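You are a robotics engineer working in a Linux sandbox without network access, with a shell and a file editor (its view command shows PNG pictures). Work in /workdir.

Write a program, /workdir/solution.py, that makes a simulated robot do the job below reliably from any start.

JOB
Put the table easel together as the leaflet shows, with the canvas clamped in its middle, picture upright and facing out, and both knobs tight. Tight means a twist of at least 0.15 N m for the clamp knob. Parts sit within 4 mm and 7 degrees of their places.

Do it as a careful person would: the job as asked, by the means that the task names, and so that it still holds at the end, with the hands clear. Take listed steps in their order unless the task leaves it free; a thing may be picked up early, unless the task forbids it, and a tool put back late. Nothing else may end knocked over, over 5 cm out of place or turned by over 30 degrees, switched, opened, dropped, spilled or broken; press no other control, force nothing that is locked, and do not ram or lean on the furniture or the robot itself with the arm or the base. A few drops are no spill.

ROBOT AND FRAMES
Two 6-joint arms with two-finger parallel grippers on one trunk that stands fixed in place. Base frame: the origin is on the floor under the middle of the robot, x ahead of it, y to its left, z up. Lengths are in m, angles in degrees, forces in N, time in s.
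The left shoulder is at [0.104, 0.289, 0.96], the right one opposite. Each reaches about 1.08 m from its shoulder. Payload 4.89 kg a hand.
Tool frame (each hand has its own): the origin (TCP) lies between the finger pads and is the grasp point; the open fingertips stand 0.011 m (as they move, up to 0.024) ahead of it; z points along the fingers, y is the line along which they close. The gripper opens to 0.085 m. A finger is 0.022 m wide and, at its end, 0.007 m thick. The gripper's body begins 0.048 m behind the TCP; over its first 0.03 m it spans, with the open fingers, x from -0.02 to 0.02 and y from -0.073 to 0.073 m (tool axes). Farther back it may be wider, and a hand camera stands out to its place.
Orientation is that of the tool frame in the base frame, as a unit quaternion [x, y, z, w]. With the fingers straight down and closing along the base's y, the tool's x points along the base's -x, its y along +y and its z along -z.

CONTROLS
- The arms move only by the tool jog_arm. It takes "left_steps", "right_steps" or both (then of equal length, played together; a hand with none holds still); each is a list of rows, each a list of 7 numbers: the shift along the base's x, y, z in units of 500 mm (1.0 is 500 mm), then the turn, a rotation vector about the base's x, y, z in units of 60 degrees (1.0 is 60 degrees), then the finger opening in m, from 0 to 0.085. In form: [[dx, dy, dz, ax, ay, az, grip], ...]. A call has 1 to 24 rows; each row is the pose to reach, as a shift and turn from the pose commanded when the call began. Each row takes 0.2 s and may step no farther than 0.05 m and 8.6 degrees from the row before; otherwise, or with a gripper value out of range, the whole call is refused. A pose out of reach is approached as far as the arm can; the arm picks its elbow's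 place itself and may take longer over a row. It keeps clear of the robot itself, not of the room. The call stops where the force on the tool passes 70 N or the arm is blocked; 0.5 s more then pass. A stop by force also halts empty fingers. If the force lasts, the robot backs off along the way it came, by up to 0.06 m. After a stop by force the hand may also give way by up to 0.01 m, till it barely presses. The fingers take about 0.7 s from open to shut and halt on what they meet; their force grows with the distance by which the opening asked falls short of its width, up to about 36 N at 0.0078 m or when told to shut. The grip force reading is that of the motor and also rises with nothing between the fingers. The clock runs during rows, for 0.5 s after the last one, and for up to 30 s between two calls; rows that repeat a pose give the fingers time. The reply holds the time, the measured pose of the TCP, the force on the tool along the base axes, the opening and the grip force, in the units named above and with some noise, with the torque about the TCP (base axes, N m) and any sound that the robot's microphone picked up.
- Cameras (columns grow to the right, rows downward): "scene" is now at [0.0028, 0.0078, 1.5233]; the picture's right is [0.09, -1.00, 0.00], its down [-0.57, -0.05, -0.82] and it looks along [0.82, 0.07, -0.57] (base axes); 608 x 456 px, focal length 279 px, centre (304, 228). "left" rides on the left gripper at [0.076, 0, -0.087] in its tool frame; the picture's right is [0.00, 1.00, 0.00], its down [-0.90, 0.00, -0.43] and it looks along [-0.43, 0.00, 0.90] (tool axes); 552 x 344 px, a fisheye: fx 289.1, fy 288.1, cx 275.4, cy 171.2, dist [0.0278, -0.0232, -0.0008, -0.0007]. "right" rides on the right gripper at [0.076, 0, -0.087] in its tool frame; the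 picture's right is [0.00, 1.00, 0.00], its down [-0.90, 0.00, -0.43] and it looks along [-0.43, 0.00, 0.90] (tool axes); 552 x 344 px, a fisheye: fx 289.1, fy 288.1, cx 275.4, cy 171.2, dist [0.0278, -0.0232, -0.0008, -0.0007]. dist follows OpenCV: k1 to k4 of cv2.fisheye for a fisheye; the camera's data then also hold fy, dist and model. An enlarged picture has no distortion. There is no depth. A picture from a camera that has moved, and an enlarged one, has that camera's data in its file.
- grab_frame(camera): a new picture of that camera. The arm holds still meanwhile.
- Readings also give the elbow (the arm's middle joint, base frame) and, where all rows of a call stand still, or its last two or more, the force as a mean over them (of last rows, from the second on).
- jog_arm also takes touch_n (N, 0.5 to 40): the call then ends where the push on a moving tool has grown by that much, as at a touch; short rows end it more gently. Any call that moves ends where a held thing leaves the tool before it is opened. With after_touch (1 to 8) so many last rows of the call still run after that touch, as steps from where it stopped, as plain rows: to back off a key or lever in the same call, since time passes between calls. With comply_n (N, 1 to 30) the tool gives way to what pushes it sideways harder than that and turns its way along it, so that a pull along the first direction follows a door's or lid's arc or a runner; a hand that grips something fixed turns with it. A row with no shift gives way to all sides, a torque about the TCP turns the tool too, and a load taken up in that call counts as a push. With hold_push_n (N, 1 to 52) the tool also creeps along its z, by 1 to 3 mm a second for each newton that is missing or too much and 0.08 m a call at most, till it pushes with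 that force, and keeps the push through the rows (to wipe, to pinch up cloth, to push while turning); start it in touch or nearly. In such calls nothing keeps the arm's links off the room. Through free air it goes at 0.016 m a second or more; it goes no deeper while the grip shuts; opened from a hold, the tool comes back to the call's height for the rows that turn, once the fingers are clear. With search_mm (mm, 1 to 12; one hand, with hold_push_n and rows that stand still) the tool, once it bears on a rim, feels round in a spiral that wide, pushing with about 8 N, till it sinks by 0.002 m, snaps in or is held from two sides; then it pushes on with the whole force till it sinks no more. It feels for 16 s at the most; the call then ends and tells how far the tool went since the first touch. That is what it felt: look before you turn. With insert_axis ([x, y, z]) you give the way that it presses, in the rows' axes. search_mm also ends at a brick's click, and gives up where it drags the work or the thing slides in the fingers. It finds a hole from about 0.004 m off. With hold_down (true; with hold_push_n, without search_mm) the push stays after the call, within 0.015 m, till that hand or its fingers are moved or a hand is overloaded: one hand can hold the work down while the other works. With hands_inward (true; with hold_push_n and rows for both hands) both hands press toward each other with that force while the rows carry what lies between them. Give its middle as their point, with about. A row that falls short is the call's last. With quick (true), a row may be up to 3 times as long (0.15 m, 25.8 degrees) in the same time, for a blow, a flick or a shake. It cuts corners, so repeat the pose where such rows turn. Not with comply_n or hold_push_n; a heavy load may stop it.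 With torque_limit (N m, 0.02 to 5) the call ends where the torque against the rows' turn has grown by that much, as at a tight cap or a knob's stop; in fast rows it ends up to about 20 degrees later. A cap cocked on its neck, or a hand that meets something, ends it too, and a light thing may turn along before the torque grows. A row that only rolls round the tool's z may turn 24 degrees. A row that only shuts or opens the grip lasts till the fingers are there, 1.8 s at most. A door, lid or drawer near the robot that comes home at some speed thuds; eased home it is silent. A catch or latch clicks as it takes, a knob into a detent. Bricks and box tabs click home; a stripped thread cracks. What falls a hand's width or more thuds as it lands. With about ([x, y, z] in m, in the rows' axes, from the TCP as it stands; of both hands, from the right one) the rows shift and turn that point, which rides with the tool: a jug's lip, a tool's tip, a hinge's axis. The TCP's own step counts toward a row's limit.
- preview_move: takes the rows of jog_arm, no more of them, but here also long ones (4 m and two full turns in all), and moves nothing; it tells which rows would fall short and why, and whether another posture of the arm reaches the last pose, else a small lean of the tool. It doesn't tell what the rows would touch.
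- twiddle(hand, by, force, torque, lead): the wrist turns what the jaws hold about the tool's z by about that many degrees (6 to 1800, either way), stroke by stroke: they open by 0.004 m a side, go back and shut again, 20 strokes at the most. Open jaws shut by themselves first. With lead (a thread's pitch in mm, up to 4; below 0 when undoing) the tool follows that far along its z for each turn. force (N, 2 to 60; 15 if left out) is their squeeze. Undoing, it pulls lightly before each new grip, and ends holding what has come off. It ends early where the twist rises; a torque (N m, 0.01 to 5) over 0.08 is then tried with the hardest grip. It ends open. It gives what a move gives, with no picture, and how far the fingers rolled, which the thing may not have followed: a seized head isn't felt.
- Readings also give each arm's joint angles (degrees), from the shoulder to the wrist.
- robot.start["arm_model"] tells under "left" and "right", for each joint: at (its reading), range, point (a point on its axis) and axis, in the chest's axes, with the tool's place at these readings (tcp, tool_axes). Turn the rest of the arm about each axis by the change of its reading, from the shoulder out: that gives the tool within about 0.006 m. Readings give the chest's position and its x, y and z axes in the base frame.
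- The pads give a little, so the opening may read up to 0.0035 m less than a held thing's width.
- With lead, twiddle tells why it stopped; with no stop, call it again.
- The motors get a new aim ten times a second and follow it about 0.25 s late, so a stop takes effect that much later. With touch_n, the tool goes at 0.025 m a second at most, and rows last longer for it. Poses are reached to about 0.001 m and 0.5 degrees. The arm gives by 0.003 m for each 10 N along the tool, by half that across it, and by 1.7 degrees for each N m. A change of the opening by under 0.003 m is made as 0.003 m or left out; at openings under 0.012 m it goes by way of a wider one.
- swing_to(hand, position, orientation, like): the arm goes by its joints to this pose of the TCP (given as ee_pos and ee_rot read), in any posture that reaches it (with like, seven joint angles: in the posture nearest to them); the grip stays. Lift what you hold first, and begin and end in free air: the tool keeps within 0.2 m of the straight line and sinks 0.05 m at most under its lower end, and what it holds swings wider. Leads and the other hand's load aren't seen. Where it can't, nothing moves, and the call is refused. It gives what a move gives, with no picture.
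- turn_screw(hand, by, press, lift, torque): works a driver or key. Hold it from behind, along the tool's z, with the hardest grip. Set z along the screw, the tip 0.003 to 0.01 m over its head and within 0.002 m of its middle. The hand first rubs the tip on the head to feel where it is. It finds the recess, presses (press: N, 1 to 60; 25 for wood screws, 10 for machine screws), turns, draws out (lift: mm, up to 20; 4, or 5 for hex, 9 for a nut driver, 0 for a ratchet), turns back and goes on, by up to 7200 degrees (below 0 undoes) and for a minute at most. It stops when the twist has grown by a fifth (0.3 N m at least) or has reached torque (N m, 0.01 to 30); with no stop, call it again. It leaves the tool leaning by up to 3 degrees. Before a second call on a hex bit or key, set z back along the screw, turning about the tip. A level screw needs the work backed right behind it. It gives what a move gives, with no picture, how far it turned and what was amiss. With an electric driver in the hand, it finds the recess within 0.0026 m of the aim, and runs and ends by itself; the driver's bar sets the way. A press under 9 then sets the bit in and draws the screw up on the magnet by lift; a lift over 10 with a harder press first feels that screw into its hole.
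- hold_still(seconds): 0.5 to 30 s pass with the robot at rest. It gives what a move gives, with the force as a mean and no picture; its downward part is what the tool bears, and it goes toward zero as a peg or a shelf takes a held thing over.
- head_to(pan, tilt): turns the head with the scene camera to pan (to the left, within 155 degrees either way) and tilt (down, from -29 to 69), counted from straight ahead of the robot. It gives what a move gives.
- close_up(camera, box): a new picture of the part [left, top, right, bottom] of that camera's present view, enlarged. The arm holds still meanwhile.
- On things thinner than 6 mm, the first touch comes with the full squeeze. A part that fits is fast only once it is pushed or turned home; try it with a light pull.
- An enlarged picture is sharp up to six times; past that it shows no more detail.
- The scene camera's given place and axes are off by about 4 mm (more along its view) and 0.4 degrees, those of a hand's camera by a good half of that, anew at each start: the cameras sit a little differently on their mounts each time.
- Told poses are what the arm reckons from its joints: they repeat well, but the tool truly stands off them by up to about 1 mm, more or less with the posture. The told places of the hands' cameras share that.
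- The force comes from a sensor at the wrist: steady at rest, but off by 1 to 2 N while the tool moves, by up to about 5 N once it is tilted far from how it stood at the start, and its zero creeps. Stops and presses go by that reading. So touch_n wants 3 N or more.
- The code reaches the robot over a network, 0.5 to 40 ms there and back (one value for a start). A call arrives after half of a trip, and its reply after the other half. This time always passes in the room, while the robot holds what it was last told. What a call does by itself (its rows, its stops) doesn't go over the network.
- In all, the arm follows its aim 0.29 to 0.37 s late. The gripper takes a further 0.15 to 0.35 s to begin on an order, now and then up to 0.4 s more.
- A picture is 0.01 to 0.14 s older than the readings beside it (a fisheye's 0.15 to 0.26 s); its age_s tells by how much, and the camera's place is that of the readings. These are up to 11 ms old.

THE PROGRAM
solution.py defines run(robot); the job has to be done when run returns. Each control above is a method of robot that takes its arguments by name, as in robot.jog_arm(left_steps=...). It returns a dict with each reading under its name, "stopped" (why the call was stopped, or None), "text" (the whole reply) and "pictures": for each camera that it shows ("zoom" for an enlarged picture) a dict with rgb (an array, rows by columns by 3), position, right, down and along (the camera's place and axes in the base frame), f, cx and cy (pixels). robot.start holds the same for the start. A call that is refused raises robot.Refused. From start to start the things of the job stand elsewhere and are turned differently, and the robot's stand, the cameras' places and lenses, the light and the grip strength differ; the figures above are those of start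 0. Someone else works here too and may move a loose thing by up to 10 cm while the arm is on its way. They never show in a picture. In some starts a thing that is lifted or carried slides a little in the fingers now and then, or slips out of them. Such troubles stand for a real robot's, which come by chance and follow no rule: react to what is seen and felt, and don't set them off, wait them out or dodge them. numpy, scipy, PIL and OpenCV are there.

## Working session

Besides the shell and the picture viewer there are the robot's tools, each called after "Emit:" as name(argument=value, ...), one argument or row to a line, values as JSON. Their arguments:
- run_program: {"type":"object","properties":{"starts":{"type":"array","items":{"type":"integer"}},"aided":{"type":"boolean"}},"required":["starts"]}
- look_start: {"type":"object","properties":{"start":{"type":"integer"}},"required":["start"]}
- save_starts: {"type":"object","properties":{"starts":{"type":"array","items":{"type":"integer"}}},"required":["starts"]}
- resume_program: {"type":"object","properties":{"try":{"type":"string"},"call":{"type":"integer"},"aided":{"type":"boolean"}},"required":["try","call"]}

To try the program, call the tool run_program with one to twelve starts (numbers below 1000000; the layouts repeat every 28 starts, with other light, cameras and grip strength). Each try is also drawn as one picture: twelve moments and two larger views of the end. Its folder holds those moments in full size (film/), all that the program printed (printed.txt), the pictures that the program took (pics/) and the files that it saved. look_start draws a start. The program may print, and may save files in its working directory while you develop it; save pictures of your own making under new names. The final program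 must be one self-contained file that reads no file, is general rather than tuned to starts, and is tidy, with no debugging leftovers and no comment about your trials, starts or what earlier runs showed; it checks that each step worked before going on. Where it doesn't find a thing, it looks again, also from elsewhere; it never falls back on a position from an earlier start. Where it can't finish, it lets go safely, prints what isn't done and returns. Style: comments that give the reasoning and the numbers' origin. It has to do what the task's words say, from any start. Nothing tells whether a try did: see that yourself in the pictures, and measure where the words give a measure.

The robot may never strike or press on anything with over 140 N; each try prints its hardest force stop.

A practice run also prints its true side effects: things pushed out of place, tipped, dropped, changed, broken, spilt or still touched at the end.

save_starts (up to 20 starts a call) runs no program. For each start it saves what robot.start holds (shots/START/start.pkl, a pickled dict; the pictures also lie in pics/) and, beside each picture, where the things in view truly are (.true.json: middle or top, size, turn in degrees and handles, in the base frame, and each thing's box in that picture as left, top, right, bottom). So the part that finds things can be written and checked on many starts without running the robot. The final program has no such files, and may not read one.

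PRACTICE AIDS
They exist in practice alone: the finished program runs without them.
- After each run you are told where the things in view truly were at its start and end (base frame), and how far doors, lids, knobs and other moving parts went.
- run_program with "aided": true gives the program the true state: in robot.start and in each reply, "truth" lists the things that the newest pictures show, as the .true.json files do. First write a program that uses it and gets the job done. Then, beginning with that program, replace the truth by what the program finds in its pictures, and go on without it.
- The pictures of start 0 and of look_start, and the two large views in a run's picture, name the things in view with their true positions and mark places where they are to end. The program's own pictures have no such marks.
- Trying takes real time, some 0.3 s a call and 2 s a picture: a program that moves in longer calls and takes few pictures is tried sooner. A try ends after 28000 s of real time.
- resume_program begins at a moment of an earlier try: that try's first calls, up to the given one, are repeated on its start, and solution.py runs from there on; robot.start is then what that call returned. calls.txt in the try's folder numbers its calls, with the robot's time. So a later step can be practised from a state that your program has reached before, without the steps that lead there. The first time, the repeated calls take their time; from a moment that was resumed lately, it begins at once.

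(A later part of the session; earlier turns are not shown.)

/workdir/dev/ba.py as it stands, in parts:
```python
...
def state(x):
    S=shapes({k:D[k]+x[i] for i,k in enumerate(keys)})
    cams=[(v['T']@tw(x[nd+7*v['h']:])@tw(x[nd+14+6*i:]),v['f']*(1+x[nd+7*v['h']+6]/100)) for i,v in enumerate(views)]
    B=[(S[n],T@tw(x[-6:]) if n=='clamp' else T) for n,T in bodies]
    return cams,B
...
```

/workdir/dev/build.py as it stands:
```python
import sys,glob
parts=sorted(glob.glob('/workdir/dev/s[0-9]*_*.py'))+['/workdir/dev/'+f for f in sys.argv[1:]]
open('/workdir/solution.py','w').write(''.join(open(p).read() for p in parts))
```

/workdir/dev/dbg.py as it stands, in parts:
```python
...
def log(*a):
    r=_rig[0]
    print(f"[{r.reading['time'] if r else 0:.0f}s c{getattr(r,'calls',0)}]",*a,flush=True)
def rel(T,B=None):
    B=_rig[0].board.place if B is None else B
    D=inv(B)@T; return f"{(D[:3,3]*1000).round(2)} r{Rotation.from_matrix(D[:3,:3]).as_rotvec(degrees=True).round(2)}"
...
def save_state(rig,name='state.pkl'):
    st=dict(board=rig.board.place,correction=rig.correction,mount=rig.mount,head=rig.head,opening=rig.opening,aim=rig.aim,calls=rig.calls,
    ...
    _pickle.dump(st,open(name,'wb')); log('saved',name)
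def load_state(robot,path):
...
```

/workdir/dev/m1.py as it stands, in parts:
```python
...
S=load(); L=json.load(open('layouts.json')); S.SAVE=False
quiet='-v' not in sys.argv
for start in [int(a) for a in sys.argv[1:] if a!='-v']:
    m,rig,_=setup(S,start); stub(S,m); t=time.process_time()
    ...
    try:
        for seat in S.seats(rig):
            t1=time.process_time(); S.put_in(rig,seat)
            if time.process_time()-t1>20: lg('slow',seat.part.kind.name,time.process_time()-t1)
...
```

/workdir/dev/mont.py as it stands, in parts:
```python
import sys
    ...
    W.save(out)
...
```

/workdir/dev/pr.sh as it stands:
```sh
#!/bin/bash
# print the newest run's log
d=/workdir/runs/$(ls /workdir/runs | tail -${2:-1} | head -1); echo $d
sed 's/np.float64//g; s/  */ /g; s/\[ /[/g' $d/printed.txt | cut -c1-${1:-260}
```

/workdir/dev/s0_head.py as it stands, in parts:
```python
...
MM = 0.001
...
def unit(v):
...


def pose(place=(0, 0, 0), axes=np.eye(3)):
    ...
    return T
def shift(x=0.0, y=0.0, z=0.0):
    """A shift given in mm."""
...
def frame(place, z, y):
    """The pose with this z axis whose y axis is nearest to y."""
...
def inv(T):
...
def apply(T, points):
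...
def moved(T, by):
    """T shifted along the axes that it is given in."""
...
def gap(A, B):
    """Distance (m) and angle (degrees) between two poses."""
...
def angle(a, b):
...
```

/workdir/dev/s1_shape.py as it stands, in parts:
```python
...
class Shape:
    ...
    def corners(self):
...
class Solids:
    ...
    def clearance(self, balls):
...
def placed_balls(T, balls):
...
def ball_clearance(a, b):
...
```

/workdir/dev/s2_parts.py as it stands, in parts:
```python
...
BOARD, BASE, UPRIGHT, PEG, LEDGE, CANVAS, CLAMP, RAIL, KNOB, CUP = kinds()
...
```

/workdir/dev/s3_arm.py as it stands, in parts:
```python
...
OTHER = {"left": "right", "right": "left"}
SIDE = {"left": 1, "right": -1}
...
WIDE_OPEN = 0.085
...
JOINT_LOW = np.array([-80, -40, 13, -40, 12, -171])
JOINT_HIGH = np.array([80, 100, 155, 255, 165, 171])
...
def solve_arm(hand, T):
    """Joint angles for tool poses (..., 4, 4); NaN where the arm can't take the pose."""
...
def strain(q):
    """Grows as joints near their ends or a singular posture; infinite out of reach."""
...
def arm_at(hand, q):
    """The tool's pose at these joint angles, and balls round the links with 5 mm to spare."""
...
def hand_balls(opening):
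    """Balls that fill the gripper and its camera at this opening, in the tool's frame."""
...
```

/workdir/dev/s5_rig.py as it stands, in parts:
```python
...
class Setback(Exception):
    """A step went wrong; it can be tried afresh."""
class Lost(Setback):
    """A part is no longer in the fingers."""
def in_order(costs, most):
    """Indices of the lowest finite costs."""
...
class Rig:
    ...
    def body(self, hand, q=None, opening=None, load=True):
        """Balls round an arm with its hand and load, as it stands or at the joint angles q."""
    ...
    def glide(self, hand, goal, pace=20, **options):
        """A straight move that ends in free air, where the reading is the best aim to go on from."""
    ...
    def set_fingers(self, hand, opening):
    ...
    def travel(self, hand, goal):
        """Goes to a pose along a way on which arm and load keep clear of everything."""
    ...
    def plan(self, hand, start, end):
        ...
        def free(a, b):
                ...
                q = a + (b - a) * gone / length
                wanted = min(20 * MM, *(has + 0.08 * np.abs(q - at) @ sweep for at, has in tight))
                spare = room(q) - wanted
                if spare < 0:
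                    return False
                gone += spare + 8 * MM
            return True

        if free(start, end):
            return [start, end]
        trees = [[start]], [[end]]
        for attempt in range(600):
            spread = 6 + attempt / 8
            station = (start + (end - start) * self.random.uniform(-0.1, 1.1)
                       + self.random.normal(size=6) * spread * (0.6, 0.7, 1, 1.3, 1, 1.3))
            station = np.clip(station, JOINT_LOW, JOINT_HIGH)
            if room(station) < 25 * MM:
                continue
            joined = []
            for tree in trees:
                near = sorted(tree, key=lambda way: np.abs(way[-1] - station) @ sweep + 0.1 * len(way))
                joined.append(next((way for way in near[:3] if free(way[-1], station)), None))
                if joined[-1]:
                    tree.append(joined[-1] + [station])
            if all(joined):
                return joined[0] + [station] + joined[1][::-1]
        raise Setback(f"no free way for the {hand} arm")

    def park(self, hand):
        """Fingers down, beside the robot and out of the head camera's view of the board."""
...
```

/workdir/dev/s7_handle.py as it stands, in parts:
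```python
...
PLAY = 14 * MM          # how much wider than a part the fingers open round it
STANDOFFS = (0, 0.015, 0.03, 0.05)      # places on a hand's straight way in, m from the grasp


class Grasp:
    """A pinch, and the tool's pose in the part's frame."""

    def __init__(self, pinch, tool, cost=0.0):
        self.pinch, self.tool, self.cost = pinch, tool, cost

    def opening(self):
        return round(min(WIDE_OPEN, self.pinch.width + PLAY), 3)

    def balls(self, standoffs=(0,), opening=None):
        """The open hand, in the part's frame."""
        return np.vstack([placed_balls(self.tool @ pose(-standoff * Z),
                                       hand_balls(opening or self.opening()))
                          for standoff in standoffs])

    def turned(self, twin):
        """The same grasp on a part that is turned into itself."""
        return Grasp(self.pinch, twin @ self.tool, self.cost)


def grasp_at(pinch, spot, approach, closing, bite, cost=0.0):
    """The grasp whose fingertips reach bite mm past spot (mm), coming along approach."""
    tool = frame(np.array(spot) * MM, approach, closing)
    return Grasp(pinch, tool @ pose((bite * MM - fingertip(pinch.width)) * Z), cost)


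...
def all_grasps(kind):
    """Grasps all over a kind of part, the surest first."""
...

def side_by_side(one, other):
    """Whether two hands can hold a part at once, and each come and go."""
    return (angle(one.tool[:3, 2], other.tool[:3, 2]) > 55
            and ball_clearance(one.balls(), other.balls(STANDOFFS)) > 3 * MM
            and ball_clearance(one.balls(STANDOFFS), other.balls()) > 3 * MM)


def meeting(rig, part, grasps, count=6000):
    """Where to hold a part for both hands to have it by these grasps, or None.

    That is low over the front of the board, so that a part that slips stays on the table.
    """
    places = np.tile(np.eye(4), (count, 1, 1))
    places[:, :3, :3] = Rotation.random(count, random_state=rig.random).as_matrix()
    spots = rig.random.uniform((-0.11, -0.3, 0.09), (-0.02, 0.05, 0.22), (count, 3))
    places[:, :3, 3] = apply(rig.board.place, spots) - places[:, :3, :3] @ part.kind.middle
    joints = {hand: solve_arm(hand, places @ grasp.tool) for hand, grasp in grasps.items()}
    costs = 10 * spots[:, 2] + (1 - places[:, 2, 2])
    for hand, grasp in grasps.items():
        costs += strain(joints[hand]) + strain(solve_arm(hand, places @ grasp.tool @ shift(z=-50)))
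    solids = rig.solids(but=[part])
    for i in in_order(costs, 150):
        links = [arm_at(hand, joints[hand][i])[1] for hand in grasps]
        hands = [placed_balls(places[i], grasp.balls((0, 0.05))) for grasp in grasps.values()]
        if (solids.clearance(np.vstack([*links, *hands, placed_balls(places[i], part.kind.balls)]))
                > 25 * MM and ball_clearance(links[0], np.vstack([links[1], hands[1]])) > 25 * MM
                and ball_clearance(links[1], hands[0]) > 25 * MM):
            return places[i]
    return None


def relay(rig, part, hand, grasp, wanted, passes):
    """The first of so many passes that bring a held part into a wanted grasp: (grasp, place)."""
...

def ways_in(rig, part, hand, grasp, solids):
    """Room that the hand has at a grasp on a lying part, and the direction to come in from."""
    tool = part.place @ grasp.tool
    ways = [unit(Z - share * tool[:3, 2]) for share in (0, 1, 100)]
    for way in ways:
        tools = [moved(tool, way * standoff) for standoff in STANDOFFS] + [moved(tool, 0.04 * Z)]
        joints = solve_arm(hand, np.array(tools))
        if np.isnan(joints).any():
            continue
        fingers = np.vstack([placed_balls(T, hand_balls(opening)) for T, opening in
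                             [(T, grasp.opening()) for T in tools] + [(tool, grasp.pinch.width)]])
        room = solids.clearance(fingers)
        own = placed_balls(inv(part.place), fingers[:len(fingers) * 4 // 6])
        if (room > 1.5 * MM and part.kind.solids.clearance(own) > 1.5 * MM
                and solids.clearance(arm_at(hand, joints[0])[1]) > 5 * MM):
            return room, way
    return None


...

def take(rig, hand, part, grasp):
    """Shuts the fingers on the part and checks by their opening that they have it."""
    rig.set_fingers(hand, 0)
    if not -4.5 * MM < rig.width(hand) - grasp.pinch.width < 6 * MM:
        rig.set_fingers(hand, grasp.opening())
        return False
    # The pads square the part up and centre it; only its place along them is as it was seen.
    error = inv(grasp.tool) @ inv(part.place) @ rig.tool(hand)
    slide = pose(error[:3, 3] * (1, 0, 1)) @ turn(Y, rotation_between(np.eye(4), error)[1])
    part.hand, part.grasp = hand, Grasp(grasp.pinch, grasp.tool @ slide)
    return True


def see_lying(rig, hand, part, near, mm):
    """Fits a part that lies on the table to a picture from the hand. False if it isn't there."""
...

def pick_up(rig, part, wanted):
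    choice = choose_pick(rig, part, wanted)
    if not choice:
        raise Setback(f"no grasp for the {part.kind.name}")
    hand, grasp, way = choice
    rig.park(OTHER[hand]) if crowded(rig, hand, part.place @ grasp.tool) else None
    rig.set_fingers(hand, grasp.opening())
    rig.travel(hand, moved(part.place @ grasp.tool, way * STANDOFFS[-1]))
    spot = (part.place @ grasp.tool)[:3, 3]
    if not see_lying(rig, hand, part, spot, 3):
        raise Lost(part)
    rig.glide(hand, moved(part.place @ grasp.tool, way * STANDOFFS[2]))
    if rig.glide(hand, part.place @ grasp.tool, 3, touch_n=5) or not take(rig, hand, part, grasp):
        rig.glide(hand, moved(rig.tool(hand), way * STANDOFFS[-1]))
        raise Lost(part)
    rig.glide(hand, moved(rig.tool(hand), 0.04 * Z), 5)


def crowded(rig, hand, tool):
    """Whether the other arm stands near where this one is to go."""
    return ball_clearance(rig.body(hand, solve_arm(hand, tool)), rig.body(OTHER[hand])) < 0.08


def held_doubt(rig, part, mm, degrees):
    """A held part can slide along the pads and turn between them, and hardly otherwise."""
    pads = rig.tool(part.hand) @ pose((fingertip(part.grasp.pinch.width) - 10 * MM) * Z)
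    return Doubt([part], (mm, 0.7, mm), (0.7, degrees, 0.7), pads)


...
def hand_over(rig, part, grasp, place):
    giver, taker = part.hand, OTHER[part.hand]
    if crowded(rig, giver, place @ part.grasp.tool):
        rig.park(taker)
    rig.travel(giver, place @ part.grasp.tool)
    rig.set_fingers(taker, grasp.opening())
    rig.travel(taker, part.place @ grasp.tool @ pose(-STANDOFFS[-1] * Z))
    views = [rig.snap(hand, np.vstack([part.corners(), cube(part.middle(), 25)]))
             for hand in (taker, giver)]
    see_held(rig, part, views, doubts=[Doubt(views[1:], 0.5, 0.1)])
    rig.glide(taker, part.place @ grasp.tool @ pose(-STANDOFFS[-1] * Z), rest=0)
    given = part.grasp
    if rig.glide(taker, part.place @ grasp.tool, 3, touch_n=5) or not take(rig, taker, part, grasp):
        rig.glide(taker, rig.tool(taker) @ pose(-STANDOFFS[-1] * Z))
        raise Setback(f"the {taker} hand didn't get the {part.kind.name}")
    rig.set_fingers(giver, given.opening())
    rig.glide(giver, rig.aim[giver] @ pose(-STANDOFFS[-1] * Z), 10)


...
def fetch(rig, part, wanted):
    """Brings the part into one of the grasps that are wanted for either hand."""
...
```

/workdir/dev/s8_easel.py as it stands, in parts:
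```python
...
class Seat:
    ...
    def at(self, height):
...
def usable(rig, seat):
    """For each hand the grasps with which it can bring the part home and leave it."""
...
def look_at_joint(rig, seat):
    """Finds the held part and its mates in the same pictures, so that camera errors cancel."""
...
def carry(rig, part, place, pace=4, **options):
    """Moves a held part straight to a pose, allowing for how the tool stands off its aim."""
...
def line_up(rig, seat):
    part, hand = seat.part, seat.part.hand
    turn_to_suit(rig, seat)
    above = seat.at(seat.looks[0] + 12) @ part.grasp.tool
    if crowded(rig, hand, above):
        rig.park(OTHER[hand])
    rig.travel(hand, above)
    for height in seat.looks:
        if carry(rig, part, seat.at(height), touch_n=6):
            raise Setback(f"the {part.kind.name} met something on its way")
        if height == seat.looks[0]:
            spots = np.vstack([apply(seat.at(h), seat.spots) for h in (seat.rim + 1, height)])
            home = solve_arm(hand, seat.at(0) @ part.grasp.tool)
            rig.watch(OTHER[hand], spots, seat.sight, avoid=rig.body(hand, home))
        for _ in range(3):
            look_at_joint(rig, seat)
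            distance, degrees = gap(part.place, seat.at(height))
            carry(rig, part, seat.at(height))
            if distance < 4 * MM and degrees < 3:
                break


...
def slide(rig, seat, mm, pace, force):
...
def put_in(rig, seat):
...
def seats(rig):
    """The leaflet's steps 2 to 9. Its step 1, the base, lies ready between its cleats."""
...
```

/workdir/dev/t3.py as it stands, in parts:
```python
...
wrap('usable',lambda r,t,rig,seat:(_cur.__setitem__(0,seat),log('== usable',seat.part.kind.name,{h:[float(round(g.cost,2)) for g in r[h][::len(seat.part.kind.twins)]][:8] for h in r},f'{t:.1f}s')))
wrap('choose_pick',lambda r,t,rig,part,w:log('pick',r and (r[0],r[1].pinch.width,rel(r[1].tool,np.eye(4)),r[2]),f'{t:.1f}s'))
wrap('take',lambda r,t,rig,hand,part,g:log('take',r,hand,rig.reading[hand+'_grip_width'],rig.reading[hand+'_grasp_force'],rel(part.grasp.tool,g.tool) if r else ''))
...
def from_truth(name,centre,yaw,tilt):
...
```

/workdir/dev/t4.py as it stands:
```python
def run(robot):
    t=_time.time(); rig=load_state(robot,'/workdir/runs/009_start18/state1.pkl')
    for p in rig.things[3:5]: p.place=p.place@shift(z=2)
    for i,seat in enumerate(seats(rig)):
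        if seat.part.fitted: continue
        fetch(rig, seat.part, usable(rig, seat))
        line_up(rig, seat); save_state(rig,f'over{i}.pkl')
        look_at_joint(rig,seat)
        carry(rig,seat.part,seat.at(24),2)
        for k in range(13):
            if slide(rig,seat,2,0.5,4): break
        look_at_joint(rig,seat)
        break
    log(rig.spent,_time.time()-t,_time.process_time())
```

```bash
cd /workdir/dev && python3 - <<'E'
s=open('s5_rig.py').read()
s=s.replace("""            if all(joined):
                return joined[0] + [station] + joined[1][::-1]
""","""            if all(joined):
                return tightened(joined[0] + [station] + joined[1][::-1])
""")
s=s.replace("""        if free(start, end):
            return [start, end]
""","""        def tightened(way):
            \"\"\"Draws each station toward the line between its neighbours, as far as is free.\"\"\"
            for k, share in itertools.product(range(1, len(way) - 1), (0.9, 0.6, 0.4, 0.3, 0.2)):
                before, station, after = way[k - 1:k + 2]
                line = np.linspace(before, after, 11)
                nearest = line[(np.abs(line - station) @ sweep).argmin()]
                station = station + share * (nearest - station)
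                if free(before, station) and free(station, after):
                    way[k] = station
            return way

        if free(start, end):
            return [start, end]
""")
open('s5_rig.py','w').write(s)

s=open('s7_handle.py').read()
a=s.index('class Grasp:'); b=s.index('def grasp_at')
s=s[:a]+'''class Grasp:
    """A pinch, and the tool's pose in the part's frame.

    With askew, the hand is put at that pose instead, wider open, and the closing
    fingers turn the part into the grasp.
    """

    def __init__(self, pinch, tool, cost=0.0, askew=None):
        self.pinch, self.tool, self.cost = pinch, tool, cost
        self.entry = tool if askew is None else askew
        self.opening = round(min(WIDE_OPEN, pinch.width + (PLAY if askew is None else 3 * PLAY)), 3)

    def balls(self, standoffs=(0,), opening=None):
        """The open hand, in the part's frame."""
        return np.vstack([placed_balls(self.entry @ pose(-standoff * Z),
                                       hand_balls(opening or self.opening))
                          for standoff in standoffs])

    def turned(self, twin):
        """The same grasp on a part that is turned into itself."""
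        return Grasp(self.pinch, twin @ self.tool, self.cost)


'''+s[b:]
s=s.replace("grasp.opening()","grasp.opening").replace("given.opening()","given.opening")
a=s.index('def ways_in'); b=s.index('def take(')
s=s[:a]+'''def way_in(part, hand, grasp, solids):
    """Room that the hand has at a grasp on a lying part, and the direction to come in from."""
    tool = part.place @ grasp.entry
    for way in (unit(Z - share * tool[:3, 2]) for share in (0, 1, 100)):
        tools = [moved(tool, way * standoff) for standoff in STANDOFFS]
        joints = solve_arm(hand, np.array([*tools, moved(tool, LIFT * Z)]))
        if np.isnan(joints).any():
            continue
        coming = np.vstack([placed_balls(T, hand_balls(grasp.opening)) for T in tools])
        room = solids.clearance(np.vstack([coming, placed_balls(tool, hand_balls(grasp.pinch.width))]))
        if (room > 1.5 * MM and solids.clearance(arm_at(hand, joints[0])[1]) > 3 * MM
                and part.kind.solids.clearance(placed_balls(inv(part.place), coming)) > 1.5 * MM):
            return room, way
    return None


def pick_options(rig, part, hand, grasps, skew, most):
    """The best of these grasps that the hand can take where the part lies: (cost, grasp, way).

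    skew: by how many degrees the hand is turned about the vertical and tipped toward a pad,
    round the spot under the fingertips.
    """
    if not grasps:
        return []
    tools = part.place @ np.array([grasp.tool for grasp in grasps])
    pivots = tools[:, :3, 3] + 0.015 * tools[:, :3, 2]
    pivots[:, 2] = part.corners()[:, 2].min()
    spins = Rotation.from_rotvec(skew[0] * Z + skew[1] * np.cross(Z, tools[:, :3, 1]), degrees=True)
    tools[:, :3, :3] = spins.as_matrix() @ tools[:, :3, :3]
    tools[:, :3, 3] = pivots + spins.apply(tools[:, :3, 3] - pivots)
    costs = strain(solve_arm(hand, tools)) + [grasp.cost for grasp in grasps] + 0.5 * tools[:, 2, 2]
    # No finger can get under a part, and no hand can come up from below.
    costs[(np.abs(tools[:, 2, 1]) > 0.6) | (tools[:, 2, 2] > 0.05)] = np.inf
    solids, options = rig.solids(but=[part]), []
    for i in in_order(costs, 2500):
        grasp = Grasp(grasps[i].pinch, grasps[i].tool,
                      askew=inv(part.place) @ tools[i] if any(skew) else None)
        if solids.clearance(placed_balls(part.place, grasp.balls())) > 1.5 * MM:
            found = way_in(part, hand, grasp, solids)
            if found:
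                options.append((costs[i] + max(0, 1 - found[0] / (4 * MM)), grasp, found[1]))
                if len(options) == most:
                    break
    return sorted(options, key=lambda option: option[0])


def choose_pick(rig, part, wanted):
    """Hand, grasp and way in for taking the part up, with as few passes to follow as can be."""
    for skews in SKEWS:
        direct = [(*option, hand) for hand in SIDE for skew in skews
                  for option in pick_options(rig, part, hand, wanted[hand], skew, 5)]
        if direct:
            return min(direct, key=lambda option: option[0])[1:]
        options = {hand: sorted((option for skew in skews for option in
                                 pick_options(rig, part, hand, all_grasps(part.kind), skew, 40)),
                                key=lambda option: option[0]) for hand in SIDE}
        for passes, hand in itertools.product((1, 2, 3), SIDE):
            if wanted[OTHER[hand] if passes % 2 else hand]:
                for _, grasp, way in options[hand][:40 if passes == 1 else 4]:
                    if relay(rig, part, hand, Grasp(grasp.pinch, grasp.tool), wanted, passes):
                        return grasp, way, hand
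    raise Setback(f"no grasp for the {part.kind.name}")


'''+s[b:]
s=s.replace("error = inv(grasp.tool) @ inv(part.place) @ rig.tool(hand)","error = inv(grasp.entry) @ inv(part.place) @ rig.tool(hand)")
a=s.index('def pick_up'); b=s.index('def crowded')
s=s[:a]+'''def pick_up(rig, part, wanted):
    grasp, way, hand = choose_pick(rig, part, wanted)
    above = moved(part.place @ grasp.entry, way * STANDOFFS[-1])
    make_way(rig, hand, above)
    rig.set_fingers(hand, grasp.opening)
    rig.travel(hand, above)
    if not see_lying(rig, hand, part, (part.place @ grasp.entry)[:3, 3], 3):
        raise Lost(part)
    rig.glide(hand, moved(part.place @ grasp.entry, way * STANDOFFS[2]))
    if rig.glide(hand, part.place @ grasp.entry, 3, touch_n=5) or not take(rig, hand, part, grasp):
        rig.glide(hand, moved(rig.tool(hand), way * STANDOFFS[-1]))
        raise Lost(part)
    rig.glide(hand, moved(rig.tool(hand), LIFT * Z), 5)


'''+s[b:]
a=s.index('def crowded'); b=s.index('def held_doubt')
s=s[:a]+'''def make_way(rig, hand, tool):
    """Parks the other arm if it stands near where this one is to go."""
    if ball_clearance(rig.body(hand, solve_arm(hand, tool)), rig.body(OTHER[hand])) < 0.08:
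        rig.park(OTHER[hand])


'''+s[b:]
s=s.replace("""    if crowded(rig, giver, place @ part.grasp.tool):
        rig.park(taker)
""","""    make_way(rig, giver, place @ part.grasp.tool)
""")
s=s.replace("""m from the grasp
""","""m from the grasp
LIFT = 0.035            # frees any part from its holder
# Where a part is out of reach square on: degrees by which the hand may be turned and tipped.
SKEWS = ([(0, 0)], [(0, -4), (0, 4), (-10, 0), (10, 0)], [(0, -8), (0, 8), (-20, 0), (20, 0)])
""")
open('s7_handle.py','w').write(s)
s=open('s8_easel.py').read()
s=s.replace("""    if crowded(rig, hand, above):
        rig.park(OTHER[hand])
""","""    make_way(rig, hand, above)
""")
open('s8_easel.py','w').write(s)
s=open('t3.py').read()
s=s.replace("(r[0],r[1].pinch.width,rel(r[1].tool,np.eye(4)),r[2])","(r[2],round(r[0].pinch.width,3),rel(r[0].tool,np.eye(4)),r[1],'skew',round(gap(r[0].tool,r[0].entry)[1]))")
open('t3.py','w').write(s)
E
python3 build.py dbg.py t3.py t4.py; time python3 m1.py -v 18 2>&1 | sed 's/np.float64//g' | cut -c1-200 | grep -v 'carry\|joint\|see_\|slide\|take' | tail -n +9
```

```text
[171s c91] == usable ledge {'left': [0.43, 0.43], 'right': [1.45, 1.45]} 0.0s
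[171s c91] pick ('left', (0.049), '[ -8.2  -46.5   25.25] r[-127.28 -127.28   -0.  ]', array([0., 0., 1.]), 'skew', 0) 3.1s
[218s c118] handed to right [-89.44 -59.24  87.39] r[19.61 -0.05 -9.12]
[258s c135] == usable canvas {'left': [], 'right': [1.45, 1.45]} 0.0s
[258s c135] == usable canvas {'left': [0.53, 0.53, 0.63, 0.63, 0.74, 0.74, 0.75, 0.75], 'right': [0.84, 0.84, 0.93, 0.93]} 0.1s
[258s c135] == usable canvas {'left': [0.53, 0.53, 0.63, 0.63, 0.74, 0.74, 0.75, 0.75], 'right': [0.84, 0.84, 0.93, 0.93]} 0.1s
[258s c135] pick ('right', (0.016), '[ -0.  -26.2 105.6] r[-100.84  100.84   41.77]', array([0., 0., 1.]), 'skew', 10) 6.3s
[301s c159] handed to left [-56.75 -95.31  45.96] r[  0.17 -27.42  -0.73]
[301s c159] FAIL 18 canvas Setback('no free way for the left arm')
Traceback (most recent call last):
  File "/workdir/dev/m1.py", line 15, in <module>
    t1=time.process_time(); S.put_in(rig,seat)
                            ~~~~~~~~^^^^^^^^^^
  File "/workdir/solution.py", line 1460, in put_in
    line_up(rig, seat)
    ~~~~~~~^^^^^^^^^^^
  File "/workdir/solution.py", line 1408, in line_up
    rig.travel(hand, above)
    ~~~~~~~~~~^^^^^^^^^^^^^
  File "/workdir/solution.py", line 805, in travel
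    way = self.plan(hand, start, end)
  File "/workdir/solution.py", line 867, in plan
    raise Setback(f"no free way for the {hand} arm")
solution.Setback: no free way for the left arm
real	0m39.559s
user	0m39.497s
sys	0m0.182s
```

```bash
cd /workdir/dev && python3 - <<'E'
s=open('s7_handle.py').read()
s=s.replace("""SKEWS = ([(0, 0)], [(0, -4), (0, 4), (-10, 0), (10, 0)], [(0, -8), (0, 8), (-20, 0), (20, 0)])
""","""# A standing canvas can tip by 9 degrees in its rack; a lying part can turn on the table.
SKEWS = {True: ([(0, 0)], [(0, -4), (0, 4)], [(0, -7), (0, 7)]),
         False: ([(0, 0)], [(-10, 0), (10, 0)], [(-20, 0), (20, 0)])}
""")
s=s.replace("    for skews in SKEWS:\n","    standing = np.ptp(part.corners()[:, 2]) > 0.1\n    for skews in SKEWS[standing]:\n")
s=s.replace('''    """Parks the other arm if it stands near where this one is to go."""
    if ball_clearance(rig.body(hand, solve_arm(hand, tool)), rig.body(OTHER[hand])) < 0.08:
''','''    """Parks the other arm if it stands near where this one is or is to go."""
    both = np.vstack([rig.body(hand), rig.body(hand, solve_arm(hand, tool))])
    if ball_clearance(both, rig.body(OTHER[hand])) < 0.06:
''')
open('s7_handle.py','w').write(s)
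s=open('s5_rig.py').read()
s=s.replace('''raise Setback(f"no free way for the {hand} arm")''','''raise Setback(f"no free way for the {hand} arm {room(start)} {room(end)}")''')
open('s5_rig.py','w').write(s)
E
python3 build.py dbg.py t3.py t4.py; time python3 m1.py -v 18 2>&1 | sed 's/np.float64//g' | cut -c1-200 | grep -v 'carry\|joint\|see_\|slide\|take' | tail -n +15
```

```text
[266s c129] pick ('right', (0.016), '[ -0.  -55.4  76.6] r[-100.84 -100.84  -41.77]', array([-0.03, -0.38,  0.92]), 'skew', 4) 8.3s
[306s c155] handed to left [ -85.77 -200.99   50.84] r[  2.72 -14.28  12.09]
[337s c171] == usable clamp {'left': [0.0, 0.0], 'right': [0.3, 0.3]} 0.0s
[337s c171] pick ('right', (0.049), '[ -8.2  -28.4   25.25] r[-127.28  127.28    0.  ]', array([0., 0., 1.]), 'skew', 0) 3.9s
[368s c191] handed to left [ -68.93 -242.42   87.88] r[ 13.57  21.02 -55.15]
[400s c205] == usable top rail {'left': [0.0, 0.0], 'right': []} 0.0s
[400s c205] pick ('left', (0.022), '[-0.   -0.   26.17] r[-127.28 -127.28   -0.  ]', array([0., 0., 1.]), 'skew', 0) 1.8s
[423s c218] FAIL 18 top rail Setback('no free way for the right arm 0.05932321148377586 0.007205965366176207')
Traceback (most recent call last):
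  File "/workdir/dev/m1.py", line 15, in <module>
    t1=time.process_time(); S.put_in(rig,seat)
                            ~~~~~~~~^^^^^^^^^^
  File "/workdir/solution.py", line 1463, in put_in
    fetch(rig, seat.part, usable(rig, seat))
    ~~~~~^^^^^^^^^^^^^^^^^^^^^^^^^^^^^^^^^^^
  File "/workdir/solution.py", line 1319, in fetch
    hand_over(rig, part, *step)
    ~~~~~~~~~^^^^^^^^^^^^^^^^^^
  File "/workdir/solution.py", line 1628, in g
    t=_time.process_time(); r=f(*a,**k); after(r,_time.process_time()-t,*a); return r
                              ~^^^^^^^^
  File "/workdir/solution.py", line 1289, in hand_over
  File "/workdir/solution.py", line 805, in travel
    way = self.plan(hand, start, end)
  File "/workdir/solution.py", line 867, in plan
    raise Setback(f"no free way for the {hand} arm {room(start)} {room(end)}")
solution.Setback: no free way for the right arm 0.05932321148377586 0.007205965366176207
real	1m5.857s
user	1m4.636s
sys	0m0.219s
```

```bash
cd /workdir/dev && python3 - <<'E'
s=open('s5_rig.py').read()
a=s.index("        trees = [[start]], [[end]]"); b=s.index("            if room(station) < 25 * MM:")
s=s[:a]+'''        def stations():
            """First those that lead straight out of either end, then more and more remote ones."""
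            for far, q in itertools.product((0.04, 0.08, 0.14), (start, end)):
                tool = arm_at(hand, q)[0]
                for way in (-tool[:3, 2], Z, -X, unit(Z - tool[:3, 2] - X)):
                    yield solve_arm(hand, moved(tool, way * far))
            for spread in np.linspace(5, 80, 700):
                off = self.random.normal(size=6) * spread * (0.6, 0.7, 1, 1.3, 1, 1.3)
                share = np.clip(self.random.uniform(-0.3, 1.3), 0, 1)
                yield np.clip(start + (end - start) * share + off, JOINT_LOW, JOINT_HIGH)

        trees = [[start]], [[end]]
        for station in stations():
'''+s[b:]
s=s.replace("            if room(station) < 25 * MM:","            if np.isnan(station).any() or room(station) < 21 * MM:")
# keep helper definitions together
s=s.replace("""        if free(start, end):
            return [start, end]
        def stations""","        def stations").replace("        trees = [[start]], [[end]]\n","        if free(start, end):\n            return [start, end]\n        trees = [[start]], [[end]]\n")
open('s5_rig.py','w').write(s)
E
python3 build.py dbg.py t3.py t4.py; time python3 m1.py -v 18 2>&1 | sed 's/np.float64//g' | cut -c1-200 | grep -v 'carry\|joint\|see_\|slide\|take' | tail -n +15
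```

```text
[267s c129] pick ('right', (0.016), '[ -0.  -55.4  76.6] r[-100.84 -100.84  -41.77]', array([-0.03, -0.38,  0.92]), 'skew', 4) 7.9s
[273s c135] MOCK out of range right [ 107.65 -445.96  180.89] r[-102.47 -107.39  -49.08]
[307s c153] handed to left [ -61.93 -234.72   50.74] r[ -1.56 -25.3  -14.62]
[336s c169] == usable clamp {'left': [0.0, 0.0], 'right': [0.3, 0.3]} 0.0s
[336s c169] pick ('right', (0.049), '[ -8.2  -28.4   25.25] r[-127.28  127.28    0.  ]', array([0., 0., 1.]), 'skew', 0) 3.9s
[368s c189] handed to left [-64.9    7.3   90.63] r[ 30.52   5.1  -44.54]
[403s c207] == usable top rail {'left': [0.0, 0.0], 'right': []} 0.0s
[403s c207] pick ('left', (0.022), '[-0.   -0.   26.17] r[-127.28 -127.28   -0.  ]', array([0., 0., 1.]), 'skew', 0) 1.9s
[424s c218] FAIL 18 top rail Setback('no free way for the right arm 0.05852035717181698 0.007205965366176058')
Traceback (most recent call last):
  File "/workdir/dev/m1.py", line 15, in <module>
    t1=time.process_time(); S.put_in(rig,seat)
                            ~~~~~~~~^^^^^^^^^^
  File "/workdir/solution.py", line 1470, in put_in
    fetch(rig, seat.part, usable(rig, seat))
    ~~~~~^^^^^^^^^^^^^^^^^^^^^^^^^^^^^^^^^^^
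  File "/workdir/solution.py", line 1326, in fetch
    hand_over(rig, part, *step)
    ~~~~~~~~~^^^^^^^^^^^^^^^^^^
  File "/workdir/solution.py", line 1635, in g
    t=_time.process_time(); r=f(*a,**k); after(r,_time.process_time()-t,*a); return r
                              ~^^^^^^^^
  File "/workdir/solution.py", line 1296, in hand_over
  File "/workdir/solution.py", line 805, in travel
    way = self.plan(hand, start, end)
  File "/workdir/solution.py", line 874, in plan
    raise Setback(f"no free way for the {hand} arm {room(start)} {room(end)}")
solution.Setback: no free way for the right arm 0.05852035717181698 0.007205965366176058
real	1m15.026s
user	1m13.572s
sys	0m0.234s
```

```bash
cd /workdir/dev && python3 - <<'E'
s=open('s7_handle.py').read()
s=s.replace("STANDOFFS = (0, 0.015, 0.03, 0.05)","STANDOFFS = (0, 0.012, 0.025, 0.04, 0.06)")
a=s.index('def side_by_side'); b=s.index('def meeting')
s=s[:a]+'''def side_by_side(one, other):
    """Whether two hands can hold a part at once, and each come from free air and go there."""
    if angle(one.tool[:3, 2], other.tool[:3, 2]) < 55:
        return False
    return all(ball_clearance(staying.balls(), going.balls([standoff])) > 3 * MM + 4 * standoff ** 2
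               for standoff in STANDOFFS for staying, going in ((one, other), (other, one)))


'''+s[b:]
s=s.replace("grasp.tool @ shift(z=-50)))","grasp.tool @ shift(z=-70)))").replace("grasp.balls((0, 0.05))","grasp.balls(STANDOFFS[::4])")
s=s.replace("""        joints = solve_arm(hand, np.array([*tools, moved(tool, LIFT * Z)]))
""","""        joints = solve_arm(hand, np.array([*tools, moved(tool, LIFT * Z)]))
""")
open('s7_handle.py','w').write(s)
s=open('m1.py').read()
s=s.replace("for start in [int(a) for a in sys.argv[1:] if a!='-v']:","first=int(([a[2:] for a in sys.argv if a.startswith('-f')]+[0])[0])\nfor start in [int(a) for a in sys.argv[1:] if a[0]!='-']:")
s=s.replace("""        for seat in S.seats(rig):
""","""        for i,seat in enumerate(S.seats(rig)):
            if i<first: seat.part.place=seat.place(); seat.part.fitted=True; continue
""")
open('m1.py','w').write(s)
E
python3 build.py dbg.py t3.py t4.py; time python3 m1.py -v -f7 18 2>&1 | sed 's/np.float64//g' | cut -c1-200 | grep -v 'carry\|joint\|see_\|slide\|take'
```

```text
[5s c2] == usable canvas {'left': [], 'right': [1.45, 1.45]} 0.0s
[5s c2] == usable canvas {'left': [0.53, 0.53, 0.63, 0.63, 0.74, 0.74, 0.75, 0.75], 'right': [0.84, 0.84, 0.93, 0.93]} 0.1s
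[5s c2] == usable top rail {'left': [0.0, 0.0], 'right': []} 0.0s
[5s c2] pick ('left', (0.022), '[-0.   -0.   26.17] r[-127.28 -127.28   -0.  ]', array([0., 0., 1.]), 'skew', 0) 1.6s
[39s c20] handed to right [ -89.82 -173.86   89.29] r[-29.38  -3.81 -46.83]
[61s c29] handed to left [-110.64 -252.48   94.36] r[-16.07  28.74 -42.24]
[91s c44] == usable knob {'left': [0.15, 0.51, 1.25], 'right': [0.38, 1.23]} 0.0s
[91s c44] pick ('right', 0.028, '[-2.56 -4.44 29.14] r[-83.33 144.33  10.97]', array([0., 0., 1.]), 'skew', 0) 1.0s
[131s c66] handed to left [-81.32  33.02  88.98] r[  21.06   24.52 -114.92]
[160s c77] handed to right [ -85.36 -277.03  202.84] r[  50.16    5.28 -115.82]
[199s c95] == usable knob {'left': [0.15, 0.35, 1.17], 'right': []} 0.0s
[199s c95] pick ('left', 0.028, '[ 3.35 12.52 24.07] r[108.05  82.91 -56.25]', array([0., 0., 1.]), 'skew', 0) 0.0s
[242s c118] == usable cup {'left': [0.0, 0.2, 0.4, 0.55, 0.88, 1.16, 1.48], 'right': [0.23, 0.33, 0.4, 0.55, 0.57, 0.89]} 0.1s
[242s c118] pick ('right', 0.04, '[ 4.31  2.49 41.67] r[166.49  44.61 -29.36]', array([0., 0., 1.]), 'skew', 0) 0.0s
[286s c142] OK 18 cpu 23
real	0m24.358s
user	0m23.968s
sys	0m0.222s
```

```bash
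cd /workdir && cat > solution.py <<'E'
def run(robot):
    print(robot.start['time'], robot.start['left_grip_width'], robot.start['text'][-600:])
E
```

```text
(no output)
```

Emit:
resume_program(
  try="009_start18",
  call=33,
)

```text
start 18: the program ran to its end; ended at 69 s after 0 calls; force stops 0; side effects: ea post1 is still touched; picture: runs/011_start18/film.png
truly, at the start (base frame, m): easel upright middle [0.885, 0.306, 0.757], turned -90.0 degrees; ledge peg middle [0.765, 0.151, 0.768], turned -90.0 degrees; easel upright middle [0.885, 0.246, 0.757], turned -90.0 degrees; ledge peg middle [0.765, 0.051, 0.768], turned -90.0 degrees; easel ledge middle [0.855, 0.377, 0.753], turned 0.0 degrees; painted canvas middle [0.995, -0.179, 0.807], turned -90.0 degrees; canvas clamp middle [0.85, -0.125, 0.75], turned -138.0 degrees; easel top rail middle [0.855, 0.466, 0.748], turned 0.0 degrees; rinsing cup middle [0.769, -0.291, 0.763], turned 63.0 degrees; clamp knob middle [0.96, -0.046, 0.75], turned -110.0 degrees; clamp knob middle [0.823, -0.232, 0.75], turned -15.0 degrees; manikin hand middle [0.855, -0.384, 0.764], turned -90.0 degrees; manikin waist middle [0.773, -0.479, 0.751], turned -90.0 degrees; manikin forearm middle [0.855, -0.449, 0.77], turned -90.0 degrees
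truly, at the end (base frame, m): easel upright middle [0.885, 0.306, 0.757], turned -90.0 degrees; ledge peg middle [0.765, 0.151, 0.768], turned -90.0 degrees; easel upright middle [1.031, 0.173, 1.278], turned -90.0 degrees; ledge peg middle [0.765, 0.051, 0.768], turned -90.0 degrees; easel ledge middle [0.855, 0.377, 0.753], turned 0.0 degrees; painted canvas middle [0.995, -0.179, 0.807], turned -90.0 degrees; canvas clamp middle [0.85, -0.125, 0.75], turned -138.0 degrees; easel top rail middle [0.855, 0.466, 0.748], turned 0.0 degrees; rinsing cup middle [0.769, -0.291, 0.763], turned 63.0 degrees; clamp knob middle [0.96, -0.046, 0.75], turned -110.0 degrees; clamp knob middle [0.823, -0.232, 0.75], turned -15.0 degrees; manikin waist middle [0.773, -0.479, 0.751], turned -90.0 degrees
69.2 0.022 39.3
left_joint angles: [8.8, 49.8, 0.0, 36.2, 150.9, 98.3, 2.4]
left_elbow: [0.3801, 0.364, 1.234]
right_ee_pos: [0.4706, -0.5001, 1.0803]
right_ee_rot: [0.0, 1.0, -0.003, -0.001]
right_force: [0.6, 0.1, -0.1]
right_ft_torque: [-0.02, 0.08, 0.0]
right_grip_width: 0.0852
right_grasp_force: 0.0
right_joint angles: [-29.5, -12.6, 0.0, 110.3, 97.9, 90.4, -29.5]
right_elbow: [-0.017, -0.3681, 1.375]
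left joints allow a turn about the tool's z of: [170.0, -170.0]
chest position: [-0.0, -0.0001, 0.96]
chest axes: [[1.0, 0.0, -0.0001], [0.0, 1.0, 0.0], [0.0001, 0.0, 1.0]]
head pan, tilt: [10.1, 42.1]
```

```bash
cd /workdir/dev && cat > t4.py <<'E'
def run(robot):
    t=_time.time(); rig=load_state(robot,'/workdir/runs/006_start18/state.pkl')
    for p in rig.things[3:5]: p.place=p.place@shift(z=2)
    rig.things+=[from_truth(*x) for x in [('canvas clamp',[0.85,-0.125,0.75],-138,9),('clamp knob',[0.96,-0.046,0.75],-110,0),('clamp knob',[0.823,-0.232,0.75],-15,0),('rinsing cup',[0.769,-0.291,0.763],63,0)]]
    for i,seat in enumerate(seats(rig)):
        if seat.part.kind is KNOB: break
        put_in(rig,seat); save_state(rig,f'state{i}.pkl')
    fetch(rig, seat.part, usable(rig, seat))
    line_up(rig, seat); save_state(rig,f'over{i}.pkl')
    carry(rig,seat.part,seat.at(17),2)
    for k in range(8):
        if slide(rig,seat,2,0.5,4): break
    look_at_joint(rig,seat)
    log(rig.spent,_time.time()-t,_time.process_time())
E
python3 build.py dbg.py t3.py t4.py
```

```text
(no output)
```

Emit:
resume_program(
  try="006_start18",
  call=25,
)

```text
start 18: the program crashed; ended at 365 s after 138 calls; force stops 0; side effects: ea ledge is still touched; picture: runs/012_start18/film.png
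truly, at the start (base frame, m): easel upright middle [0.885, 0.306, 0.757], turned -90.0 degrees; ledge peg middle [0.765, 0.151, 0.768], turned -90.0 degrees; easel upright middle [0.885, 0.246, 0.757], turned -90.0 degrees; ledge peg middle [0.765, 0.051, 0.768], turned -90.0 degrees; easel ledge middle [0.855, 0.377, 0.753], turned 0.0 degrees; painted canvas middle [0.995, -0.179, 0.807], turned -90.0 degrees; canvas clamp middle [0.85, -0.125, 0.75], turned -138.0 degrees; easel top rail middle [0.855, 0.466, 0.748], turned 0.0 degrees; rinsing cup middle [0.769, -0.291, 0.763], turned 63.0 degrees; clamp knob middle [0.96, -0.046, 0.75], turned -110.0 degrees; clamp knob middle [0.823, -0.232, 0.75], turned -15.0 degrees; manikin hand middle [0.855, -0.384, 0.764], turned -90.0 degrees; manikin waist middle [0.773, -0.479, 0.751], turned -90.0 degrees; manikin forearm middle [0.855, -0.449, 0.77], turned -90.0 degrees
truly, at the end (base frame, m): easel upright middle [0.956, 0.156, 0.916], turned -90.0 degrees; ledge peg middle [0.937, 0.156, 0.845], turned -104.0 degrees; easel upright middle [0.956, 0.046, 0.916], turned -90.0 degrees; ledge peg middle [0.937, 0.046, 0.845], turned -104.0 degrees; easel ledge middle [0.981, 0.1, 1.087], turned -90.0 degrees; painted canvas middle [0.995, -0.179, 0.807], turned -90.0 degrees; canvas clamp middle [0.85, -0.125, 0.75], turned -138.0 degrees; easel top rail middle [0.855, 0.466, 0.748], turned 0.0 degrees; rinsing cup middle [0.769, -0.291, 0.763], turned 63.0 degrees; clamp knob middle [0.96, -0.046, 0.75], turned -110.0 degrees; clamp knob middle [0.823, -0.232, 0.75], turned -15.0 degrees; easel base middle [0.92, 0.101, 0.776], turned -90.0 degrees; easel parts board middle [0.885, 0.101, 0.75], turned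 -90.0 degrees; easel leaflet middle [1.158, 0.298, 0.863], turned -91.0 degrees
 30.76] r[-0.39 -1.83 -0.16] F[-0.66  0.33  1.91] T[-0.15 -0.15 -0.02] ['[ -0.13  55.04 -39.71] r[-0.04  0.57  0.91]']
[254s c118]   carry [ 0.11  0.03 30.5 ] r[ 0.34  0.24 -0.15] F[-0.78 -0.07  1.99] T[-0.13 -0.19 -0.02]
[256s c119]   carry [-0.62 -0.09 24.59] r[-0.21 -0.17  0.13] F[-0.54  0.33  1.83] T[-0.14 -0.16 -0.  ]
[259s c120]   slide [ 0.14 -0.13 16.41] r[-0.05 -0.07  0.12] F[-0.38  0.13  2.06] T[-0.12 -0.14 -0.  ]
[262s c121]   slide [0.14 0.38 4.07] r[-0.05 -0.17  0.12] F[-0.68  0.23  2.01] T[-0.13 -0.19 -0.01]
[262s c122] STOP jog_arm stopped in row 9 (left hand): the force on the tool changed by as much as was asked; the commanded pose now lies on the row's line, as far along as the tool got
[264s c122]   slide [-0.15  0.02  0.67] r[-0.05 -0.17  0.12] F[-0.55  0.45  2.94] T[-0.13 -0.16 -0.02]
[268s c124] saved state3.pkl
[268s c124] == usable ledge {'left': [0.33, 0.33], 'right': [1.46, 1.46]} 0.0s
[268s c124] pick ('left', np.float64(0.049), '[ -8.2  -46.5   25.25] r[-127.28 -127.28   -0.  ]', array([0., 0., 1.]), 'skew', 0) 5.4s
[287s c131] see_lying True [-30.21 283.95   0.93] r[-0.06  0.65 90.  ]
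[294s c134] take True left 0.0491 39.6 [ 0.27  0.   -0.41] r[-0.    0.14  0.  ]
[314s c145] see_held 0.86 [(0.96, 309.0), (0.8, 489.0)] grasp [ -7.33 -46.5   25.3 ] r[-126.23 -125.45    2.3 ]
[322s c148] take True right 0.0231 40.1 [-0.3   0.   -0.54] r[0.   0.05 0.  ]
[325s c150] handed to right [-110.44 -179.26   78.01] r[-39.9   43.68 107.92]
[349s c159]   carry [  0.58  -0.46 225.57] r[ 0.31 -0.1   0.02] F[-1.53  2.59 -2.21] T[-0.05  0.1  -0.65]
Traceback (most recent call last):
  File "solution.py", line 1668, in run
    put_in(rig,seat); save_state(rig,f'state{i}.pkl')
    ~~~~~~^^^^^^^^^^
  File "solution.py", line 1472, in put_in
    line_up(rig, seat)
    ~~~~~~~^^^^^^^^^^^
  File "solution.py", line 1427, in line_up
    rig.watch(OTHER[hand], spots, seat.sight, avoid=rig.body(hand, home))
    ~~~~~~~~~^^^^^^^^^^^^^^^^^^^^^^^^^^^^^^^^^^^^^^^^^^^^^^^^^^^^^^^^^^^^
  File "solution.py", line 930, in watch
    self.travel(hand, tools[min(choices)[1]])
    ~~~~~~~~~~~^^^^^^^^^^^^^^^^^^^^^^^^^^^^^^
  File "solution.py", line 818, in travel
    raise Setback(f"the {hand} arm fell short")
<run_path>.Setback: the left arm fell short
```

```bash
/workdir/dev/pr.sh 200 | grep -v 'usable\|saved' | tail -n +22
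```

```text
[139s c72] STOP jog_arm stopped in row 9 (left hand): the force on the tool changed by as much as was asked; the commanded pose now lies on the row's line, as far along as the tool got
[141s c72] slide [-0.35 -0.52 39.73] r[-0.31 -0.01 -0.16] F[-1.63 0.6 0.63] T[0.06 -0.1 -0.12]
[161s c73] feel [-0.64 0.25 0.77] r[-0.63 -1.15 0.34] F[2.45 -3.49 7.44] T[0.05 -0.41 -0.2 ] ["left joints allow a turn about the tool's z of: [180.0, -170.0]", 'the left tool went since the first tou
[161s c74] STOP jog_arm stopped in row 6 (left hand): the force on the tool changed by as much as was asked; the commanded pose now lies on the row's line, as far along as the tool got
[163s c74] slide [-0.77 0.29 0.74] r[-0.46 -0.99 0.33] F[-0.04 -0.7 0.81] T[0.11 -0.28 -0.15]
[166s c76] pick ('left', 0.014, '[2.52 4.36 30.78] r[83.33 -144.33 10.97]', array([0., 0., 1.]), 'skew', 0) 0.1s
[178s c81] see_lying True [-119.66 -50.89 27.32] r[-0.08 -0.32 -0.26]
[184s c84] take True left 0.014 40.2 [-0.35 0. 0.03] r[-0. -0. -0.]
[196s c89] carry [0.38 -0.66 29.78] r[-0.08 -0.13 -0. ] F[-0.61 0.6 1.72] T[-0.19 -0.16 -0.01]
[201s c93] see_held 0.7 [(0.58, 81.0), (0.87, 60.0), (0.0, 0.0)] grasp [4.56 0.14 32.54] r[-0.1 -164.39 0.69]
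[201s c93] joint [1.55 0.34 28.22] r[-0.2 -1.14 -0. ] F[-0.75 0.42 1.89] T[-0.15 -0.18 -0.03] ['[-0.18 -55.12 -40.26] r[-0.01 0.4 0.59]']
[203s c94] carry [-0.07 0.14 30.17] r[0.44 0.04 -0.37] F[-0.19 0.42 1.59] T[-0.16 -0.1 -0.03]
[204s c95] carry [-0.06 -0.71 24.87] r[-0.19 -0.06 0.15] F[-0.67 0.62 2.01] T[-0.18 -0.19 -0. ]
[204s c96] STOP jog_arm stopped in row 13 (left hand): the force on the tool changed by as much as was asked; the commanded pose now lies on the row's line, as far along as the tool go
[207s c96] slide [0.75 -0.17 18.71] r[-0.19 -0.06 0.15] F[0.24 0.32 1.46] T[-0.17 -0.16 -0.01]
[210s c97] slide [0.63 -0.36 4.55] r[-0.27 -0.12 0.07] F[0.64 0.22 2.05] T[-0.16 -0.26 -0.01]
[210s c98] STOP jog_arm stopped in row 11 (left hand): the force on the tool changed by as much as was asked; the commanded pose now lies on the row's line, as far along as the tool go
[213s c98] slide [0.7 0.22 -1.63] r[-0.19 -0.06 0.15] F[-0.62 0.03 2.83] T[-0.15 -0.15 -0.01]
[216s c100] pick ('left', 0.014, '[2.52 4.36 30.78] r[83.33 -144.33 10.97]', array([0., 0., 1.]), 'skew', 0) 0.0s
[228s c105] see_lying True [-119.8 49. 27.41] r[0.01 -0.2 -0.07]
[234s c108] take True left 0.014 40.3 [-0.45 0. -0.08] r[0. -0.01 -0. ]
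[246s c113] carry [-0.2 0.27 29.84] r[-0.41 -0.19 -0.15] F[-0.59 0.2 2.23] T[-0.14 -0.16 -0.02]
[252s c117] see_held 0.8 [(0.74, 75.0), (0.86, 58.0), (0.0, 0.0)] grasp [5.05 0.32 30.6 ] r[-0.2 -163.93 1.33]
[252s c117] joint [0.32 0.84 30.76] r[-0.39 -1.83 -0.16] F[-0.66 0.33 1.91] T[-0.15 -0.15 -0.02] ['[-0.13 55.04 -39.71] r[-0.04 0.57 0.91]']
[254s c118] carry [0.11 0.03 30.5 ] r[0.34 0.24 -0.15] F[-0.78 -0.07 1.99] T[-0.13 -0.19 -0.02]
[256s c119] carry [-0.62 -0.09 24.59] r[-0.21 -0.17 0.13] F[-0.54 0.33 1.83] T[-0.14 -0.16 -0. ]
[259s c120] slide [0.14 -0.13 16.41] r[-0.05 -0.07 0.12] F[-0.38 0.13 2.06] T[-0.12 -0.14 -0. ]
[262s c121] slide [0.14 0.38 4.07] r[-0.05 -0.17 0.12] F[-0.68 0.23 2.01] T[-0.13 -0.19 -0.01]
[262s c122] STOP jog_arm stopped in row 9 (left hand): the force on the tool changed by as much as was asked; the commanded pose now lies on the row's line, as far along as the tool got
[264s c122] slide [-0.15 0.02 0.67] r[-0.05 -0.17 0.12] F[-0.55 0.45 2.94] T[-0.13 -0.16 -0.02]
[268s c124] pick ('left', (0.049), '[-8.2 -46.5 25.25] r[-127.28 -127.28 -0. ]', array([0., 0., 1.]), 'skew', 0) 5.4s
[287s c131] see_lying True [-30.21 283.95 0.93] r[-0.06 0.65 90. ]
[294s c134] take True left 0.0491 39.6 [0.27 0. -0.41] r[-0. 0.14 0. ]
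[314s c145] see_held 0.86 [(0.96, 309.0), (0.8, 489.0)] grasp [-7.33 -46.5 25.3 ] r[-126.23 -125.45 2.3 ]
[322s c148] take True right 0.0231 40.1 [-0.3 0. -0.54] r[0. 0.05 0. ]
[325s c150] handed to right [-110.44 -179.26 78.01] r[-39.9 43.68 107.92]
[349s c159] carry [0.58 -0.46 225.57] r[0.31 -0.1 0.02] F[-1.53 2.59 -2.21] T[-0.05 0.1 -0.65]
Traceback (most recent call last):
 File "solution.py", line 1668, in run
 put_in(rig,seat); save_state(rig,f'state{i}.pkl')
 ~~~~~~^^^^^^^^^^
 File "solution.py", line 1472, in put_in
 line_up(rig, seat)
 ~~~~~~~^^^^^^^^^^^
 File "solution.py", line 1427, in line_up
 rig.watch(OTHER[hand], spots, seat.sight, avoid=rig.body(hand, home))
 ~~~~~~~~~^^^^^^^^^^^^^^^^^^^^^^^^^^^^^^^^^^^^^^^^^^^^^^^^^^^^^^^^^^^^
 File "solution.py", line 930, in watch
 self.travel(hand, tools[min(choices)[1]])
 ~~~~~~~~~~~^^^^^^^^^^^^^^^^^^^^^^^^^^^^^^
 File "solution.py", line 818, in travel
 raise Setback(f"the {hand} arm fell short")
<run_path>.Setback: the left arm fell short
```

```bash
cd /workdir/runs/012_start18; ls v* | tr '\n' ' '; python3 ../../dev/mont.py 3 0.95 v*c91* v*c92* v*c115* v*c131* v*c144* v*c145*; grep -n "feel" printed.txt | cut -c180-600
```

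```text
v001_left_c28.jpg v002_right_c39.jpg v003_left_c40.jpg v004_scene_c41.jpg v005_left_c56.jpg v006_right_c67.jpg v007_left_c68.jpg v008_scene_c69.jpg v009_left_c81.jpg v010_right_c91.jpg v011_left_c92.jpg v012_scene_c93.jpg v013_left_c105.jpg v014_right_c115.jpg v015_left_c116.jpg v016_scene_c117.jpg v017_left_c131.jpg v018_right_c144.jpg v019_left_c145.jpg ft tool went since the first touch: [-0.0022, 0.0018, -0.0003]']
```

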